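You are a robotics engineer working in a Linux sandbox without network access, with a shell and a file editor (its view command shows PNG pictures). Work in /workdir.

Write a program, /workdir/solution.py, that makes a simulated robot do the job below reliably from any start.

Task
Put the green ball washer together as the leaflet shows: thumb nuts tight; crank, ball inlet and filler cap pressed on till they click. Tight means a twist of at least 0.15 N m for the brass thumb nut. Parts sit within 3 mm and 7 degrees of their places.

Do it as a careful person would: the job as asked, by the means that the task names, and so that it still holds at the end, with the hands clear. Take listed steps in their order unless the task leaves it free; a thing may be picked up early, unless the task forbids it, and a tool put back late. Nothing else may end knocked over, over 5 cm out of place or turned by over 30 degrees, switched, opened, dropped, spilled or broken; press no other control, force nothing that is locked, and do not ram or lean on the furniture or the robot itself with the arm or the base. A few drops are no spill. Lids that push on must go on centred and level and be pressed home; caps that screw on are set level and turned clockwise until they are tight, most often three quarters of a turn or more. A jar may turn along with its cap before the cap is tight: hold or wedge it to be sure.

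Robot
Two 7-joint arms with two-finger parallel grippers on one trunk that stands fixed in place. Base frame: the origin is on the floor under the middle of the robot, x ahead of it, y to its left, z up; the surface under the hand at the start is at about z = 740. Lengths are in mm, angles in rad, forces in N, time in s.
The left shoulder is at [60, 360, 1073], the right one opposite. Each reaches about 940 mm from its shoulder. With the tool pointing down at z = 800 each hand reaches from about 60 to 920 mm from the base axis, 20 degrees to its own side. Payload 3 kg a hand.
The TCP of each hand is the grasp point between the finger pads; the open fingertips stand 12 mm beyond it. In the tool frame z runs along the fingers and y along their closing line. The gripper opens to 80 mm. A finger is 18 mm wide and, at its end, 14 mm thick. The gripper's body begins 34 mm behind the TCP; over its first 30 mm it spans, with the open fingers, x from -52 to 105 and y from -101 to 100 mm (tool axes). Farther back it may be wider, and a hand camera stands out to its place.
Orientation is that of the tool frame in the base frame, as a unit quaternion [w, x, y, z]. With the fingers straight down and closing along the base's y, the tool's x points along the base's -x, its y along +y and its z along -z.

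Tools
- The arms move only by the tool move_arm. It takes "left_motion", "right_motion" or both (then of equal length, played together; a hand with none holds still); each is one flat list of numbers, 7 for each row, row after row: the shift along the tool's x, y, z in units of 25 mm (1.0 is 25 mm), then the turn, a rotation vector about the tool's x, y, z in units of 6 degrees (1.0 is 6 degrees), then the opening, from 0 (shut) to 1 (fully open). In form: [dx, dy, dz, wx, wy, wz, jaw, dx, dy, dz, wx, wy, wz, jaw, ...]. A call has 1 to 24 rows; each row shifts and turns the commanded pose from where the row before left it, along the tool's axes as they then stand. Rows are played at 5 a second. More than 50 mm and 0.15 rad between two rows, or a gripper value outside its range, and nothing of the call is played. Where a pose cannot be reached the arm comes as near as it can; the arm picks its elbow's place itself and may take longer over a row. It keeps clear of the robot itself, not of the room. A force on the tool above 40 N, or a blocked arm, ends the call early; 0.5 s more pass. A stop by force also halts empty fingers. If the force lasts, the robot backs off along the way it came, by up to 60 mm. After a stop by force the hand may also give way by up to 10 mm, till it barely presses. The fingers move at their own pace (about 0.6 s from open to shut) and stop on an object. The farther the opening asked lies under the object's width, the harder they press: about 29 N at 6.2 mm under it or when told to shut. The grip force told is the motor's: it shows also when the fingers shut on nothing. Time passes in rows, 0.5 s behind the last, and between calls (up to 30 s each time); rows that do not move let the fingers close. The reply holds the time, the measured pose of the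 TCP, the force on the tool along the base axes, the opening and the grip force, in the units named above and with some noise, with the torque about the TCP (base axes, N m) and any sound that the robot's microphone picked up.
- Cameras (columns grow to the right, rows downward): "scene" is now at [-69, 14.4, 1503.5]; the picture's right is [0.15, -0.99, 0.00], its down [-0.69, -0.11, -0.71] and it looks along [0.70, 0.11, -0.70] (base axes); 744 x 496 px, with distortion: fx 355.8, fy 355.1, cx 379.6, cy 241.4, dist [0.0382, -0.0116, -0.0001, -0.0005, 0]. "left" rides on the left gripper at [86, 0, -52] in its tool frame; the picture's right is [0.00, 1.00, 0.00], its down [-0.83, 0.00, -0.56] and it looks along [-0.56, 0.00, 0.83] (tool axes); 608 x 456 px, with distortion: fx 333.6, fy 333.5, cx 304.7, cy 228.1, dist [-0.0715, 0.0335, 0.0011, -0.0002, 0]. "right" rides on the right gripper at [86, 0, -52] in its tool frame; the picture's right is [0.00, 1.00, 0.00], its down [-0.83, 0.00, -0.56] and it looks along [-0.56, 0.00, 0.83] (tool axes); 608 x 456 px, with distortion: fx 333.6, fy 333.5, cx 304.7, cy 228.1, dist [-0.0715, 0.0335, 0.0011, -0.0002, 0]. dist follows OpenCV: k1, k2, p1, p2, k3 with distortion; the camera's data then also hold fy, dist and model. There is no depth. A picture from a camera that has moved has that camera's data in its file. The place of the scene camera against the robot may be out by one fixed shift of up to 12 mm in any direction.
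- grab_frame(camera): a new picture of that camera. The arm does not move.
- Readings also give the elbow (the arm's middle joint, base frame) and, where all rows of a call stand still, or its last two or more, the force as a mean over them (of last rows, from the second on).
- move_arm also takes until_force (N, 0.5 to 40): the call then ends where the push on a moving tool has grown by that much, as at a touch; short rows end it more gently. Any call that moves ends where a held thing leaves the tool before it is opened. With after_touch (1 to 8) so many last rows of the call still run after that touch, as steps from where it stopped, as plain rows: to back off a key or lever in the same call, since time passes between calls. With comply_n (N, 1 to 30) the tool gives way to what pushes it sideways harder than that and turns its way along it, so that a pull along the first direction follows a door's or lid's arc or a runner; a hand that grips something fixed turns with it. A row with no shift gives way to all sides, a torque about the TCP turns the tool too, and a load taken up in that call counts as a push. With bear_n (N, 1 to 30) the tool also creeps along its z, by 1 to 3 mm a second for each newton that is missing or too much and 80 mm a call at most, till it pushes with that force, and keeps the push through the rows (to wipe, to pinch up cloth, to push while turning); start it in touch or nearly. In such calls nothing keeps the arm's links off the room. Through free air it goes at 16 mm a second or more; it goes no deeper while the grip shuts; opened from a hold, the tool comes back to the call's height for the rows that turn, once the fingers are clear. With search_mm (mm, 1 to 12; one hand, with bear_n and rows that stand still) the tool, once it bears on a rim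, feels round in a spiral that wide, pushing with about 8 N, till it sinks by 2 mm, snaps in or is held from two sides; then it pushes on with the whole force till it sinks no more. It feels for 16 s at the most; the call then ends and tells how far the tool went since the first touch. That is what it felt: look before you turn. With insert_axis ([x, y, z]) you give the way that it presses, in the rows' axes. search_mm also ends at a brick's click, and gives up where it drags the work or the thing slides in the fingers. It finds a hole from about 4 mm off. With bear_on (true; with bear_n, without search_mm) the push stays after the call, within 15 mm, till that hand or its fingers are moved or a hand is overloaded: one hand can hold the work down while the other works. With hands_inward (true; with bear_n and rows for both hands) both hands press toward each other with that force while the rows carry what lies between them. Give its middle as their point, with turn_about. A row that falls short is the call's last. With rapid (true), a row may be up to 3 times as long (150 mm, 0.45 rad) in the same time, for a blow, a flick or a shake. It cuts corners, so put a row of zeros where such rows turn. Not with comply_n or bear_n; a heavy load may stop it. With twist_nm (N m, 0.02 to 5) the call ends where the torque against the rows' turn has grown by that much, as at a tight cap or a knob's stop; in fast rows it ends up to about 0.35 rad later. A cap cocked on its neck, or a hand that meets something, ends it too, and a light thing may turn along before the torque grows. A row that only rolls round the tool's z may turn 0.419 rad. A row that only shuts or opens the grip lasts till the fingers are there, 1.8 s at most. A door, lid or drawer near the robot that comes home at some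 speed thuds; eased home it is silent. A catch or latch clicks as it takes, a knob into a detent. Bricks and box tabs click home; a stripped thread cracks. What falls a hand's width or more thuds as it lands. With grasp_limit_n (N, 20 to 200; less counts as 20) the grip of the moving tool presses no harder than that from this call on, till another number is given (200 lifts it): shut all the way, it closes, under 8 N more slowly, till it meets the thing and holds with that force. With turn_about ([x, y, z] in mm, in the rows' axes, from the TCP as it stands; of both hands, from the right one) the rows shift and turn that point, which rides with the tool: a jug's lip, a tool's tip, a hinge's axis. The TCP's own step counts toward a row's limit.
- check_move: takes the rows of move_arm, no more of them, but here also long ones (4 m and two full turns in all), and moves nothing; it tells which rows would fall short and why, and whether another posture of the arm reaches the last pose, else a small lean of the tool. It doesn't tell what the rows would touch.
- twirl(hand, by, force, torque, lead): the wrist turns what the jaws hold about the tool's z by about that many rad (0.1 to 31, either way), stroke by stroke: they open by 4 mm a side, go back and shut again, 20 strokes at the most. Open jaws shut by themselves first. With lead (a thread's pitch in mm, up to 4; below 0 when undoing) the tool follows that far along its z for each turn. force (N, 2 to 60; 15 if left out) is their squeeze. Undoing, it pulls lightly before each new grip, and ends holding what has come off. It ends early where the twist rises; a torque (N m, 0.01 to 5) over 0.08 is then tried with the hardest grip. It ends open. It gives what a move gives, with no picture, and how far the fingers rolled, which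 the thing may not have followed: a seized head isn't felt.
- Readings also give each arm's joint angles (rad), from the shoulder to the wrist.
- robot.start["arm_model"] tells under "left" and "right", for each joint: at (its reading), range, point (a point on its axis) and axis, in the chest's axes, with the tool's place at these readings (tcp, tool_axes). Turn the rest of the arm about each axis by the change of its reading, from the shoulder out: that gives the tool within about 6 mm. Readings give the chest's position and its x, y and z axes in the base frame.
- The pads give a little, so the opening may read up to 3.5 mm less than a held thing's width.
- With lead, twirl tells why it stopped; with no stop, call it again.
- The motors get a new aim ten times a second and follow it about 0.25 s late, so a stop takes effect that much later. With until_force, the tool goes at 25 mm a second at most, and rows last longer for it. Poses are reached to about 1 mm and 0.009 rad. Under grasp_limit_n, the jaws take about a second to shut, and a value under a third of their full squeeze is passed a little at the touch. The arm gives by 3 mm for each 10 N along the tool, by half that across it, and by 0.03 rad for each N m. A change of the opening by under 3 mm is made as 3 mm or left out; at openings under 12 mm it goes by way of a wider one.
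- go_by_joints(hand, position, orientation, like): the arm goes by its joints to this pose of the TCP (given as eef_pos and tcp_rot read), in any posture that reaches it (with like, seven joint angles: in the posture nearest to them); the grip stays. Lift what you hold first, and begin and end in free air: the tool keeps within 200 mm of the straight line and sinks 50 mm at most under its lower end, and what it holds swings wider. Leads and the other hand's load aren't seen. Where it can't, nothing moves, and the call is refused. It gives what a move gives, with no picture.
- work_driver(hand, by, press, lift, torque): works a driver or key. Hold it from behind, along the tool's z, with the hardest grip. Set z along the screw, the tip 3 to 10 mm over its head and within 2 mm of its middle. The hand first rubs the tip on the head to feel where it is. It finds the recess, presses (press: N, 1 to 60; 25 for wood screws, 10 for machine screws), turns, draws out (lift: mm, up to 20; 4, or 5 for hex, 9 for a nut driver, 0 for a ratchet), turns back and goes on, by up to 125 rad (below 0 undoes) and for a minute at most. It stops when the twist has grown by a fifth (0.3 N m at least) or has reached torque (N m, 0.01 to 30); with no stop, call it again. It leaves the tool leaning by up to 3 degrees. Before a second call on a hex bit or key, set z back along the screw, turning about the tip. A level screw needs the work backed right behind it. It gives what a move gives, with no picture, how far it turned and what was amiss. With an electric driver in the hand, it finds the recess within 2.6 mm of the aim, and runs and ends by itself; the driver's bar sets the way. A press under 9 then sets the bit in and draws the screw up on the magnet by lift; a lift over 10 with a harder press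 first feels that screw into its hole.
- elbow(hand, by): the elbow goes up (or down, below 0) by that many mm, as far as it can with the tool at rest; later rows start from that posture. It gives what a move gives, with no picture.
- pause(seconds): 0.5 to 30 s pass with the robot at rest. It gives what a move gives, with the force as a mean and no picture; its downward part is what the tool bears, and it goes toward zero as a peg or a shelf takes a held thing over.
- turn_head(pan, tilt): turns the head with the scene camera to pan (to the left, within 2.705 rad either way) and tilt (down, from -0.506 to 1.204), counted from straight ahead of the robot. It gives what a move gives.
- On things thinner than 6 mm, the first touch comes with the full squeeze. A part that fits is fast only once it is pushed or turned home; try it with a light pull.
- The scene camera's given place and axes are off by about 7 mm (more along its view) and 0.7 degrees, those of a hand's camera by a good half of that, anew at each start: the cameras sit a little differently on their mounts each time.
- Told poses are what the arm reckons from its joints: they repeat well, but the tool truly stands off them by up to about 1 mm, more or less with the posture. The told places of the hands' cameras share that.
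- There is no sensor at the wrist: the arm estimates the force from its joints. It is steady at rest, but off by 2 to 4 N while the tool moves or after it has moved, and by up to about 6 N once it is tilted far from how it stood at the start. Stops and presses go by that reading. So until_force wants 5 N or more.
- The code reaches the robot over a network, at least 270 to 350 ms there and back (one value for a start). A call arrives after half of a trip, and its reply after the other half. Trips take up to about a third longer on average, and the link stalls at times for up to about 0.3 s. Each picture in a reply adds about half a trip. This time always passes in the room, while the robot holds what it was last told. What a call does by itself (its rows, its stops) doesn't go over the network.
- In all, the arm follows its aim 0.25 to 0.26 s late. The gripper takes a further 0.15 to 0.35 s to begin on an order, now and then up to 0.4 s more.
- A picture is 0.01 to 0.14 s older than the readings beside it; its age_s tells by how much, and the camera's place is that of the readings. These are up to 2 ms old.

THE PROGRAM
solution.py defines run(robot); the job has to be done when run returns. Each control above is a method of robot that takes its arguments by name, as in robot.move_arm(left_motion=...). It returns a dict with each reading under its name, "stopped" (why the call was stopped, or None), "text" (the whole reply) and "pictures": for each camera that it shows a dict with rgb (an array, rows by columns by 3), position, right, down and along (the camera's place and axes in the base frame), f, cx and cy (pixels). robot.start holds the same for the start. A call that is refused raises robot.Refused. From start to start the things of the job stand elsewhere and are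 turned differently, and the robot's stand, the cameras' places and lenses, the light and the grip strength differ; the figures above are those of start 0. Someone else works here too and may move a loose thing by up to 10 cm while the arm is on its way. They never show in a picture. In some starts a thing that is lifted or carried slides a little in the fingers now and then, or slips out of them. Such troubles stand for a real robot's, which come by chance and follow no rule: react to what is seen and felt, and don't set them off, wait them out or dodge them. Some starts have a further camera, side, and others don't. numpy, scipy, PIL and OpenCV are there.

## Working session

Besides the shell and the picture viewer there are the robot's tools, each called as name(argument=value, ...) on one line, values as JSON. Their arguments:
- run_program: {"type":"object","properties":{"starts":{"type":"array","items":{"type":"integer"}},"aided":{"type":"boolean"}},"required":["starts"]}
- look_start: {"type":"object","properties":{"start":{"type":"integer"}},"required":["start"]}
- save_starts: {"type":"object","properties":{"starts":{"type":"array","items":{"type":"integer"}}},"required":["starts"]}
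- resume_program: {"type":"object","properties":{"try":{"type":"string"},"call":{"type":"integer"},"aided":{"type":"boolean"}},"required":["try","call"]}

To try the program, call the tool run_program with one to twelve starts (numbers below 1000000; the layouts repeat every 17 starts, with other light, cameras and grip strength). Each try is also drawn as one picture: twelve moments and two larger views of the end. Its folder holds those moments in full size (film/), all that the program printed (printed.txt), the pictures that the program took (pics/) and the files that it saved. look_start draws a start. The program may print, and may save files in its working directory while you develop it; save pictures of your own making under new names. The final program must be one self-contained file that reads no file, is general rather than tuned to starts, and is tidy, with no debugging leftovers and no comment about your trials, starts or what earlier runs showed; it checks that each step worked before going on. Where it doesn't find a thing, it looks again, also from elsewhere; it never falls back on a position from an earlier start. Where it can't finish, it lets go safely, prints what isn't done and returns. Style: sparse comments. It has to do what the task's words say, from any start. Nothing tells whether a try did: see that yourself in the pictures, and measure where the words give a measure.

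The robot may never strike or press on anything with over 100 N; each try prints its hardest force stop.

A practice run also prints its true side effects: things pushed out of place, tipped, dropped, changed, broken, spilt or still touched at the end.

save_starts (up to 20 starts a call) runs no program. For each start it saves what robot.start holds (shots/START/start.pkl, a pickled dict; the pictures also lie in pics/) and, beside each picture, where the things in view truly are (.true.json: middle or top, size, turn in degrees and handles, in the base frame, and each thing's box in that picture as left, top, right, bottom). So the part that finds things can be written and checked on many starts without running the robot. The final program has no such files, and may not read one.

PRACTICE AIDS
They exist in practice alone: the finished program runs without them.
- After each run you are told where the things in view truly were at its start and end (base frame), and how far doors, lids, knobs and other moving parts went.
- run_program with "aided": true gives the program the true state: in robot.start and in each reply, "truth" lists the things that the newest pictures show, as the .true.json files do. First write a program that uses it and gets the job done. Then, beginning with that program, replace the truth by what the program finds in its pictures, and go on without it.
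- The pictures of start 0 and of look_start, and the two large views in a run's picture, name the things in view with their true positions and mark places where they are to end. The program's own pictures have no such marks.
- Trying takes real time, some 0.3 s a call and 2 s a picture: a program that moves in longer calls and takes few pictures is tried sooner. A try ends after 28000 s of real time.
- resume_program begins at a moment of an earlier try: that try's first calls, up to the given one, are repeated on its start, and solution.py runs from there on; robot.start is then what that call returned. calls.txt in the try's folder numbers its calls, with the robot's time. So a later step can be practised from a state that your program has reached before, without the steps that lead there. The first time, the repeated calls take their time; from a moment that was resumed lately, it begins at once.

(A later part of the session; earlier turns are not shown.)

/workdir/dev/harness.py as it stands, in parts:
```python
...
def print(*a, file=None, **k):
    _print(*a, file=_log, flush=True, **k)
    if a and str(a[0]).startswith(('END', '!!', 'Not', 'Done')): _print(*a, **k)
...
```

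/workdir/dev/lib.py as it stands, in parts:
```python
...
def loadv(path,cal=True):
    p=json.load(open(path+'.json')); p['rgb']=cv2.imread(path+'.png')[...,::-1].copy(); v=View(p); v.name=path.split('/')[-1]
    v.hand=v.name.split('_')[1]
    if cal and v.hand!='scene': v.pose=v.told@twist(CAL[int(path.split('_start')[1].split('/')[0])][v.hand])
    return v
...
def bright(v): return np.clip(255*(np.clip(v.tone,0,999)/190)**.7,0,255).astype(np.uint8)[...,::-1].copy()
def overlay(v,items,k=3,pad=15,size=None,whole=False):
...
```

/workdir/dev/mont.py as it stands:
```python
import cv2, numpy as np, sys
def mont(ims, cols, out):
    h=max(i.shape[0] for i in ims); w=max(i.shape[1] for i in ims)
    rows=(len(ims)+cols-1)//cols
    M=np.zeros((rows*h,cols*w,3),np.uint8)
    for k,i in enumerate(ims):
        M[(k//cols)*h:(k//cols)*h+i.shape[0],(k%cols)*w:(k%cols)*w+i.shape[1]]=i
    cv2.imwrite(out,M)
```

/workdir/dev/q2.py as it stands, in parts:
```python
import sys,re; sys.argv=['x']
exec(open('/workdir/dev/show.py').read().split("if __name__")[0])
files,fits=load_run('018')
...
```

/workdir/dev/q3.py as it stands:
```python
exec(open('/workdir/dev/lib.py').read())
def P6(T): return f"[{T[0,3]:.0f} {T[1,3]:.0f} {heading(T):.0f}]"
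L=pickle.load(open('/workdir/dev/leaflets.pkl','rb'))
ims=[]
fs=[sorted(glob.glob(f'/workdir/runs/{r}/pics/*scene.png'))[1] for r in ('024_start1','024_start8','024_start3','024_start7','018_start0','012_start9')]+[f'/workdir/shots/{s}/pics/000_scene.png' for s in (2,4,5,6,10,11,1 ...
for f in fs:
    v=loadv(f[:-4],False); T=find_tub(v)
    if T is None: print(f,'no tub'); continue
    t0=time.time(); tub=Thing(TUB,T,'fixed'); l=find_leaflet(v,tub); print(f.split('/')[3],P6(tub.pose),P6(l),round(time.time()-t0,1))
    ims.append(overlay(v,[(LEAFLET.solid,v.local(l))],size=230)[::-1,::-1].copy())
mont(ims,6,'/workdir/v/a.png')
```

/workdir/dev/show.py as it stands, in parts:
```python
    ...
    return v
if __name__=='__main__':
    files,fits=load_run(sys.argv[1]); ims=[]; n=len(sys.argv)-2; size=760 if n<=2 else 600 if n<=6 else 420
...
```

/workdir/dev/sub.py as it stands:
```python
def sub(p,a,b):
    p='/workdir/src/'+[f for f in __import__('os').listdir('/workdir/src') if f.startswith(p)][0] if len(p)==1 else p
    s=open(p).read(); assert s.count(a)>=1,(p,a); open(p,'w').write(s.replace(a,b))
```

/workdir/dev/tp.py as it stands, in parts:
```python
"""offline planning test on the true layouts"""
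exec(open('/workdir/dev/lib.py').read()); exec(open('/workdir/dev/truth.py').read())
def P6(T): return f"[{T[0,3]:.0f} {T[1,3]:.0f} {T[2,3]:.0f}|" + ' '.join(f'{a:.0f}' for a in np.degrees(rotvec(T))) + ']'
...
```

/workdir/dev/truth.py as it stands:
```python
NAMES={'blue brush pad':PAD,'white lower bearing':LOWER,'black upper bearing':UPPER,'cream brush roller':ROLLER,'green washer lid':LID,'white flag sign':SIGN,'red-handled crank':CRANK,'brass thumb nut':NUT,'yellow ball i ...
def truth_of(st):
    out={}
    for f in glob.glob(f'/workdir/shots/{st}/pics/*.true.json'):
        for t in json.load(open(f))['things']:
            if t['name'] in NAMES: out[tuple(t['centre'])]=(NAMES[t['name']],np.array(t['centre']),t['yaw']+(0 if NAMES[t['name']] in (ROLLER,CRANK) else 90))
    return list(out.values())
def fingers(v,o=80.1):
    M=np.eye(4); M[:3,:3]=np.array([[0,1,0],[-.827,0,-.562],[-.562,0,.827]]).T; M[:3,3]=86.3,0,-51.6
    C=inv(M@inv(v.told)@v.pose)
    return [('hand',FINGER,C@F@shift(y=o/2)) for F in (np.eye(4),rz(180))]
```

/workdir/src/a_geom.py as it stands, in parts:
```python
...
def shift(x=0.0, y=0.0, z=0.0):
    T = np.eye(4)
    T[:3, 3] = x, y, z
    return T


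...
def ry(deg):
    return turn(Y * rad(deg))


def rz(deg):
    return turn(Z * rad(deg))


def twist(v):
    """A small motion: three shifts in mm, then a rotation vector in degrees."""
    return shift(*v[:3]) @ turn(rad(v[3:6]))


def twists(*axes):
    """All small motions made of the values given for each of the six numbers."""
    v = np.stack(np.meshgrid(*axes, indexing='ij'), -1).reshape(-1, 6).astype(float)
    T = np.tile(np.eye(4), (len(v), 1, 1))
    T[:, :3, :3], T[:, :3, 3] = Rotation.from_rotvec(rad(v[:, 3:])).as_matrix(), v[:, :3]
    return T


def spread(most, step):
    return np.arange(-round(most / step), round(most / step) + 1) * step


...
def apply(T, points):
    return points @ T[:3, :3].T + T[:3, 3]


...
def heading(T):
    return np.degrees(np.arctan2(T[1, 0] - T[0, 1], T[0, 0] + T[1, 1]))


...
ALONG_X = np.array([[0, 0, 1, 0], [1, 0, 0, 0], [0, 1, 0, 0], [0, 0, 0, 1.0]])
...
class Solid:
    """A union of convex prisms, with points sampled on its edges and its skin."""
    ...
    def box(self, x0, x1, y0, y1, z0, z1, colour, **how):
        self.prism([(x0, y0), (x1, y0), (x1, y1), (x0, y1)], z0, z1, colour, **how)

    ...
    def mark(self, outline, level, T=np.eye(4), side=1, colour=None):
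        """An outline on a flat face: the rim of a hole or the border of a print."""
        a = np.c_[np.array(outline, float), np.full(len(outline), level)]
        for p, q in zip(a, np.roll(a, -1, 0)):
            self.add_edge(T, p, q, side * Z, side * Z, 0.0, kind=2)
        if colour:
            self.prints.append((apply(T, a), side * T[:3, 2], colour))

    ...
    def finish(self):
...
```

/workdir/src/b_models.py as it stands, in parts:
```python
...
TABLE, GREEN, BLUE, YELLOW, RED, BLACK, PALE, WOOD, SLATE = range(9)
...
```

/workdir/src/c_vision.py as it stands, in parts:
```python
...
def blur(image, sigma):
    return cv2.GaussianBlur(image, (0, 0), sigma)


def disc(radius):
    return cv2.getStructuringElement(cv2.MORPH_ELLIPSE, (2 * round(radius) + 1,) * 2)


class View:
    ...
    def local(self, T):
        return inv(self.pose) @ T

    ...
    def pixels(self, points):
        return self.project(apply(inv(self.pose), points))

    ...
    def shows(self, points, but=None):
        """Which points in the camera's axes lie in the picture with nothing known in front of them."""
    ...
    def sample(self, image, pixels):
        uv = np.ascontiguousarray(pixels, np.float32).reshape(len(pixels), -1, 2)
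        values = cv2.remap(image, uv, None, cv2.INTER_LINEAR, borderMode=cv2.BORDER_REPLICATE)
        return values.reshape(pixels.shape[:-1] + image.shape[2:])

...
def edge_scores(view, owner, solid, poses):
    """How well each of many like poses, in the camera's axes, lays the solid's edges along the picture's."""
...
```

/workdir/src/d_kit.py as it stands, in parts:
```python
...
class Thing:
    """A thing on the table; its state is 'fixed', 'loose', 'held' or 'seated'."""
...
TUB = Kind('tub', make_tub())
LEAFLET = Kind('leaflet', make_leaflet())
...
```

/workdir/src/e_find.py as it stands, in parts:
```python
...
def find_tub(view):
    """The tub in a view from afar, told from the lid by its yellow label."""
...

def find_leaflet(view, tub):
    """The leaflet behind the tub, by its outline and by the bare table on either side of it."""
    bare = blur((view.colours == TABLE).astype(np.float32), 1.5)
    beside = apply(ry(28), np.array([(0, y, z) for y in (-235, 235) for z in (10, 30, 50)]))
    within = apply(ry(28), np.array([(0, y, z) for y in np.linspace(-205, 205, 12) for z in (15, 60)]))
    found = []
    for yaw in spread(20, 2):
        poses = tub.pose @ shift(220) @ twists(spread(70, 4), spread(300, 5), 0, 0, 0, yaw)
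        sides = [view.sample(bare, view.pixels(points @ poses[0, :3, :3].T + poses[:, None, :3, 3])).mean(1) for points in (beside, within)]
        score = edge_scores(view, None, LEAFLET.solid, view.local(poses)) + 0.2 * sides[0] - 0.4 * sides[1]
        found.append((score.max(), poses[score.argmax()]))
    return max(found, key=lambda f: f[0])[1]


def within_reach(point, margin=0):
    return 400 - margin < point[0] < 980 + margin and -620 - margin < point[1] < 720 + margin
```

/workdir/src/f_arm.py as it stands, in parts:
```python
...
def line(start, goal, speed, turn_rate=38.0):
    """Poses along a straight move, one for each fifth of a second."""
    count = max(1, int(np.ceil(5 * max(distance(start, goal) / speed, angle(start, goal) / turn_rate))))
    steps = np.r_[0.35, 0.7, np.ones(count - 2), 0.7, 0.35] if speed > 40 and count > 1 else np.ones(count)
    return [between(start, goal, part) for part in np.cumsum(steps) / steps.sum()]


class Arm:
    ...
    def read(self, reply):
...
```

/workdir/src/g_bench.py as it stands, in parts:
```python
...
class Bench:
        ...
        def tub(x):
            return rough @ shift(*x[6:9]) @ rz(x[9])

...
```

View /workdir/v/a.png

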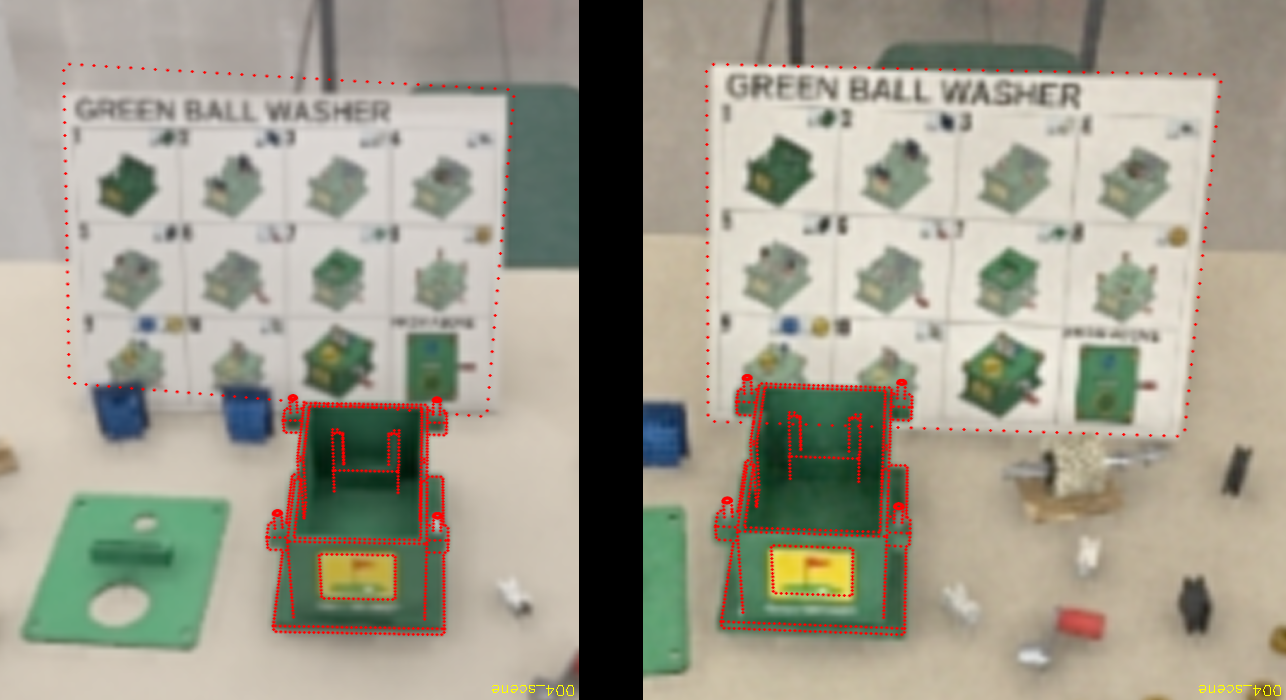

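```bash
cd /workdir; export OMP_NUM_THREADS=1 OPENBLAS_NUM_THREADS=1; python3 - <<'E'
import cv2,numpy as np
H=cv2.getPerspectiveTransform(np.float32([(708,65),(1220,75),(1183,437),(707,420)]),np.float32([(218,310),(-218,310),(-218,0),(218,0)]))
for p in [(779,173),(897,176),(1015,178),(1134,184),(776,275),(890,278),(1006,283),(1122,288),(998,383),(1108,385),(900,90)]:
    print(cv2.perspectiveTransform(np.float32([[p]]),H).round())
E
python3 - <<'E'
exec(open('/workdir/dev/sub.py').read())
s=open('/workdir/src/e_find.py').read()
a=s.index('def find_leaflet'); b=s.index('def within_reach')
s=s[:a]+'''def find_leaflet(view, tub):
    """The leaflet behind the tub, by its outline and its twelve figures."""
    light = np.log(view.tone[..., 0] + 8)
    ink = np.minimum(blur(cv2.morphologyEx(light, cv2.MORPH_CLOSE, disc(9)) - light, 1.5), 0.5)
    figures, gaps = (apply(ry(28), np.array([(0, y, z) for y in columns for z in (44, 133, 222)]))
                     for columns in ((-152, -50, 52, 154), (-205, -101, 1, 103, 205)))
    found = []
    for yaw in spread(20, 2):
        poses = tub.pose @ shift(200) @ twists(spread(90, 4), spread(300, 5), 0, 0, 0, yaw)
        dark, blank = (view.sample(ink, view.pixels(points @ poses[0, :3, :3].T + poses[:, None, :3, 3])).mean(1)
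                       for points in (figures, gaps))
        score = edge_scores(view, None, LEAFLET.solid, view.local(poses)) + 2 * (dark - blank)
        found.append((score.max(), poses[score.argmax()]))
    return max(found, key=lambda f: f[0])[1]


'''+s[b:]
open('/workdir/src/e_find.py','w').write(s)
E
sed -i 's/size=230/size=300/' dev/q3.py; python3 dev/q3.py
```

```text
[[[155. 222.]]]
[[[ 51. 222.]]]
[[[-52. 222.]]]
[[[-154.  220.]]]
[[[156. 134.]]]
[[[ 54. 134.]]]
[[[-50. 133.]]]
[[[-152.  131.]]]
[[[-48.  43.]]]
[[[-147.   45.]]]
[[[ 51. 293.]]]
024_start1 [716 46 0] [896 131 4] 2.3
024_start8 [720 57 0] [880 -48 0] 2.2
024_start3 [727 41 0] [923 6 -14] 2.3
024_start7 [727 164 0] [927 24 8] 2.2
018_start0 [728 59 0] [912 -61 12] 2.3
012_start9 [733 145 0] [965 250 -4] 2.3
2 [728 44 0] [924 -36 2] 2.3
4 [737 50 0] [913 125 12] 2.2
5 [738 40 0] [962 -75 4] 1.9
6 [718 54 0] [958 -66 -4] 2.5
10 [701 50 0] [917 -75 -6] 2.8
11 [717 66 4] [885 13 4] 2.9
12 [714 128 0] [922 133 2] 2.3
13 [702 55 0] [898 115 2] 1.9
14 [704 152 0] [908 217 14] 2.1
15 [731 42 0] [935 157 -8] 2.3
16 [729 42 0] [945 7 -2] 2.2
```

View /workdir/v/a.png

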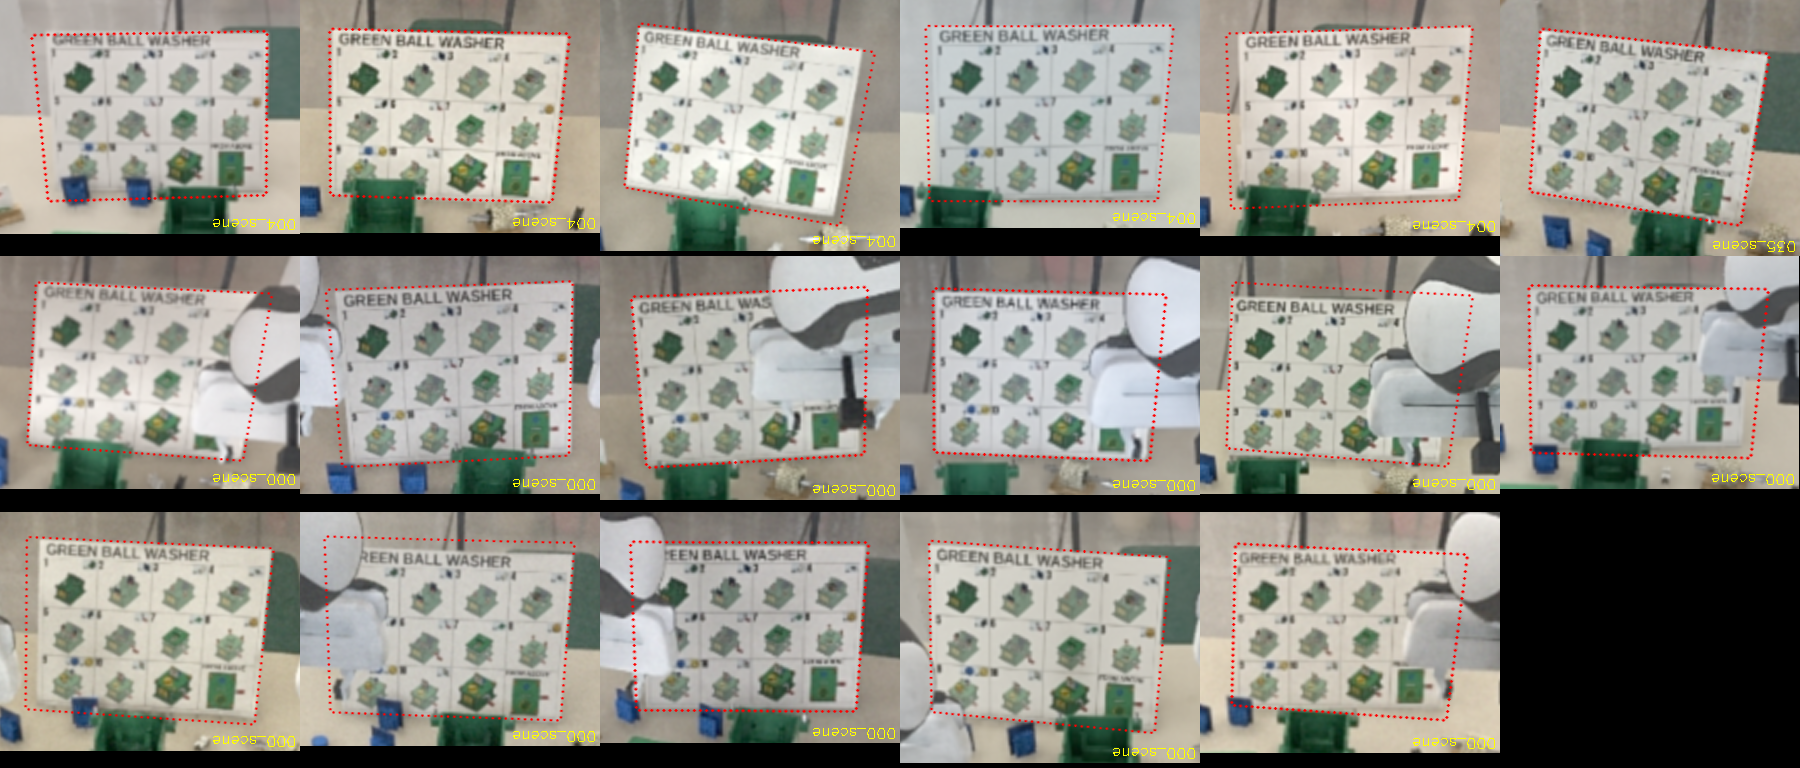

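```bash
cd /workdir; export OMP_NUM_THREADS=1 OPENBLAS_NUM_THREADS=1; cat > dev/q4.py <<'E'
exec(open('/workdir/dev/lib.py').read())
ims=[]
for r in ('024_start1','024_start8','024_start3','024_start7'):
  fs=sorted(glob.glob(f'/workdir/runs/{r}/pics/*.png'))
  for f in [f for f in fs[4:] if 'right' in f][0:1]+[f for f in fs[4:] if 'left' in f][0:1]:
    v=loadv(f[:-4],False)
    xs=np.arange(1050,780,-1.); ys=np.arange(500,-350,-1.)
    G=np.stack([*np.meshgrid(xs,ys,indexing='ij'),np.full((len(xs),len(ys)),740.)],-1)
    uv=v.pixels(G.reshape(-1,3)).reshape(len(xs),len(ys),2).astype(np.float32)
    im=cv2.remap(bright(v),uv,None,cv2.INTER_LINEAR)
    for x in range(800,1050,50): cv2.line(im,(0,1050-x),(20,1050-x),(0,0,255)); cv2.putText(im,str(x),(22,1054-x),0,.4,(0,0,255)); cv2.line(im,(830,1050-x),(850,1050-x),(0,0,255))
    for y in range(-300,500,50): cv2.line(im,(500-y,250),(500-y,270),(0,0,255)); cv2.putText(im,str(y),(490-y,245),0,.35,(0,0,255))
    cv2.putText(im,r+v.name,(3,14),0,.5,(0,255,255),1); ims.append(im)
mont(ims,2,'/workdir/v/a.png')
E
python3 dev/q4.py
```

```text
(no output)
```

View /workdir/v/a.png

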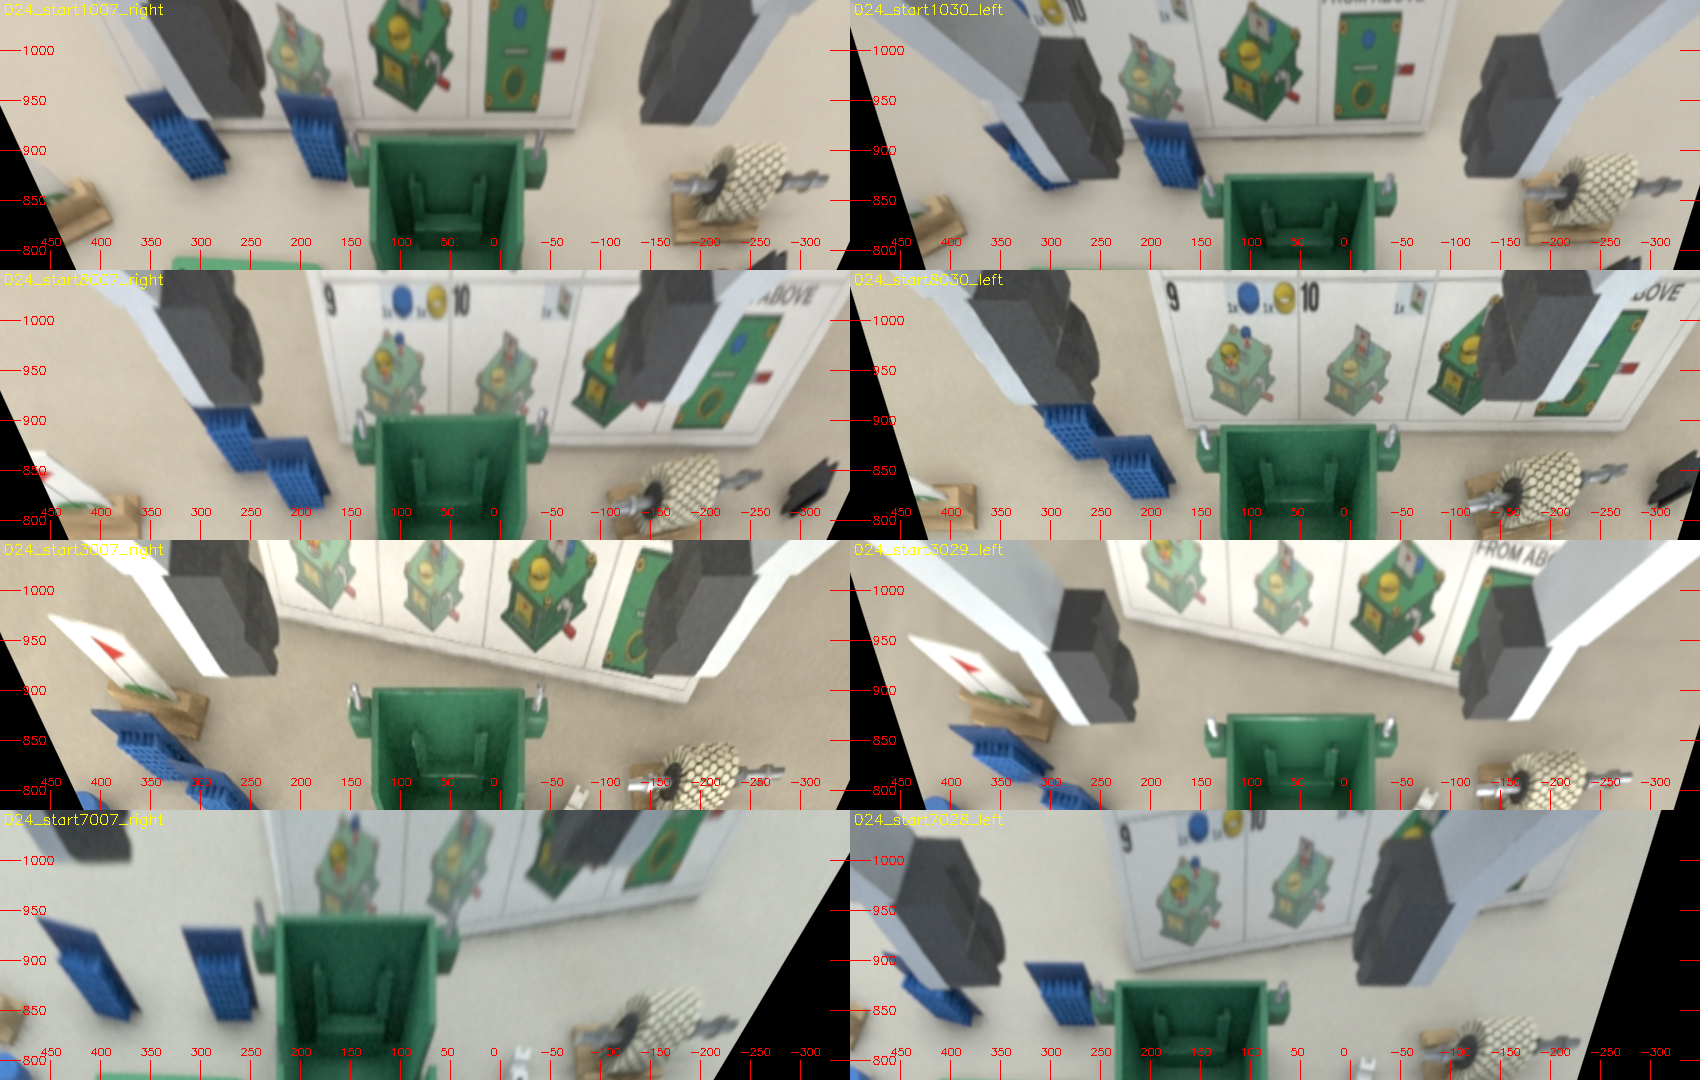

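```bash
cd /workdir; export OMP_NUM_THREADS=1 OPENBLAS_NUM_THREADS=1; cat > dev/q4.py <<'E'
exec(open('/workdir/dev/lib.py').read())
def mk(w,h,lean):
    s = Solid(12.0)
    s.box(0, 4, -w, w, 0, h, PALE, T=ry(lean), edges=False)
    s.mark([(-w, 0), (w, 0), (w, h), (-w, h)], 0, ry(lean) @ ALONG_X, side=-1)
    return s.finish()
fs=[sorted(glob.glob(f'/workdir/runs/{r}/pics/*scene.png'))[1] for r in ('024_start1','024_start8','024_start3','024_start7','018_start0','012_start9')]+[f'/workdir/shots/{s}/pics/000_scene.png' for s in (12,15,16)]
for f in fs:
    v=loadv(f[:-4],False); T=find_tub(v); tub=Thing(TUB,T,'fixed'); l=find_leaflet(v,tub); res=[]
    for h in (280,290,297,305,315):
        for lean in (12,16,20,24,28,32,36):
            s=mk(210,h,lean); poses=l@twists(spread(36,2)+12,spread(16,2),0,0,0,spread(5,1))
            sc=edge_scores(v,None,s,v.local(poses)); res.append((round(sc.max(),3),h,lean,(poses[sc.argmax()][:2,3]-T[:2,3]+(720,0)).round(),round(heading(poses[sc.argmax()]))))
    print(f.split('/')[3],*sorted(res,key=lambda r:-r[0])[:4])
E
python3 dev/q4.py
```

```text
024_start1 (np.float64(0.543), 297, 24, array([938.,  84.]), 0) (np.float64(0.538), 297, 20, array([940.,  84.]), -1) (np.float64(0.516), 297, 28, array([938.,  84.]), 1) (np.float64(0.5), 305, 28, array([928.,  81.]), 2)
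024_start8 (np.float64(0.657), 305, 24, array([ 882., -103.]), -1) (np.float64(0.654), 305, 20, array([ 884., -103.]), -1) (np.float64(0.617), 315, 16, array([ 876., -101.]), -1) (np.float64(0.613), 315, 20, array([ 872., -103.]), 0)
024_start3 (np.float64(0.894), 305, 32, array([932., -31.]), -11) (np.float64(0.88), 305, 28, array([931., -33.]), -11) (np.float64(0.849), 297, 28, array([939., -33.]), -12) (np.float64(0.844), 297, 24, array([939., -33.]), -12)
024_start7 (np.float64(0.551), 297, 20, array([ 952., -140.]), 8) (np.float64(0.539), 305, 24, array([ 933., -146.]), 9) (np.float64(0.531), 305, 28, array([ 935., -148.]), 9) (np.float64(0.529), 297, 24, array([ 951., -146.]), 8)
018_start0 (np.float64(0.663), 297, 28, array([ 934., -128.]), 11) (np.float64(0.645), 305, 32, array([ 926., -128.]), 10) (np.float64(0.642), 297, 24, array([ 932., -124.]), 11) (np.float64(0.634), 305, 28, array([ 921., -133.]), 13)
012_start9 (np.float64(0.668), 305, 20, array([956.,  99.]), -4) (np.float64(0.653), 305, 24, array([956.,  99.]), -2) (np.float64(0.646), 305, 16, array([964.,  98.]), -4) (np.float64(0.643), 315, 12, array([949.,  95.]), -4)
12 (np.float64(0.758), 297, 28, array([952.,  -2.]), 2) (np.float64(0.753), 305, 32, array([946.,  -4.]), 3) (np.float64(0.743), 297, 24, array([952.,  -4.]), 2) (np.float64(0.727), 305, 36, array([948.,  -4.]), 3)
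15 (np.float64(0.584), 305, 24, array([927., 109.]), -6) (np.float64(0.582), 305, 20, array([927., 109.]), -7) (np.float64(0.56), 297, 20, array([945., 108.]), -6) (np.float64(0.555), 297, 16, array([953., 105.]), -7)
16 (np.float64(0.428), 305, 24, array([944., -37.]), 2) (np.float64(0.424), 297, 16, array([968., -36.]), 3) (np.float64(0.423), 305, 20, array([944., -37.]), 2) (np.float64(0.414), 297, 20, array([964., -38.]), 3)
```

```bash
cd /workdir; export OMP_NUM_THREADS=1 OPENBLAS_NUM_THREADS=1; cat > dev/q4.py <<'E'
exec(open('/workdir/dev/show.py').read().split("if __name__")[0])
import re
def mk(w,h,lean):
    s = Solid(6.0)
    s.box(0, 4, -w, w, 0, h, PALE, T=ry(lean), edges=False)
    s.mark([(-w, 0), (w, 0), (w, h), (-w, h)], 0, ry(lean) @ ALONG_X, side=-1)
    return s.finish()
exec(open('/workdir/dev/truth.py').read())
ims=[]
for r,l,ty in (('024_start1',shift(922,134,740),50),('024_start8',shift(883,-51,740),50),('024_start3',shift(932,19,740)@rz(-11),50),('024_start7',shift(926,10,740)@rz(9.5),150)):
    cal={m[0]:(np.array(m[1].replace('|','').split(),float),np.array(m[2].split(),float)) for m in re.findall(r'CAL (\w+) \[(.*?)\] \[(.*?)\]',open(f'/workdir/runs/{r}/log.txt').read())}
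    views=[]
    for f in sorted(glob.glob(f'/workdir/runs/{r}/pics/*.png'))[4:18]:
        v=loadv(f[:-4],False); v.pose=shift(*cal[v.hand][1])@v.told@twist(cal[v.hand][0]); v.blockers=fingers(v)+[(1,TUB.solid,v.local(shift(720,ty,740)))]
        p=apply(v.local(l),mk(210,300,24).edges[:,:3])
        if v.shows(p).sum()>15: views.append(v)
    res=[]
    for lean in (12,16,20,24,28,32):
        s=mk(210,300,lean); poses=l@twists(spread(12,1.5),spread(9,1.5),0,0,0,spread(2,.5))
        sc=sum(edge_scores(v,None,s,v.local(poses)) for v in views)/len(views); res.append((round(float(sc.max()),3),lean,poses[sc.argmax()]))
    print(r,len(views),[(a,b,T[:2,3].round(),round(heading(T),1)) for a,b,T in res])
    _,lean,T=max(res,key=lambda r:r[0]); s=mk(210,300,lean)
    for v in views[:6]: ims.append(overlay(v,[(s,v.local(T))],size=300,whole=True))
mont(ims,6,'/workdir/v/a.png')
E
python3 dev/q4.py
```

```text
024_start1 13 [(0.485, 12, array([920., 134.]), np.float64(1.0)), (0.491, 16, array([920., 134.]), np.float64(1.0)), (0.505, 20, array([920., 134.]), np.float64(1.0)), (0.531, 24, array([920., 134.]), np.float64(1.0)), (0.522, 28, array([920., 132.]), np.float64(1.0)), (0.513, 32, array([920., 137.]), np.float64(1.0))]
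024_start8 13 [(0.566, 12, array([880., -51.]), np.float64(-0.5)), (0.583, 16, array([880., -51.]), np.float64(-0.5)), (0.61, 20, array([880., -51.]), np.float64(-0.5)), (0.651, 24, array([880., -51.]), np.float64(-0.5)), (0.654, 28, array([880., -51.]), np.float64(-0.5)), (0.622, 32, array([880., -50.]), np.float64(-0.5))]
024_start3 13 [(0.686, 12, array([935.,  20.]), np.float64(-12.0)), (0.692, 16, array([935.,  20.]), np.float64(-12.0)), (0.706, 20, array([935.,  20.]), np.float64(-12.0)), (0.734, 24, array([935.,  20.]), np.float64(-12.0)), (0.731, 28, array([935.,  20.]), np.float64(-12.0)), (0.692, 32, array([935.,  20.]), np.float64(-12.0))]
024_start7 13 [(0.549, 12, array([929.,   1.]), np.float64(10.0)), (0.568, 16, array([929.,   1.]), np.float64(10.0)), (0.575, 20, array([929.,   1.]), np.float64(10.0)), (0.601, 24, array([929.,   1.]), np.float64(10.0)), (0.62, 28, array([929.,   1.]), np.float64(10.0)), (0.595, 32, array([923.,   0.]), np.float64(9.5))]
```

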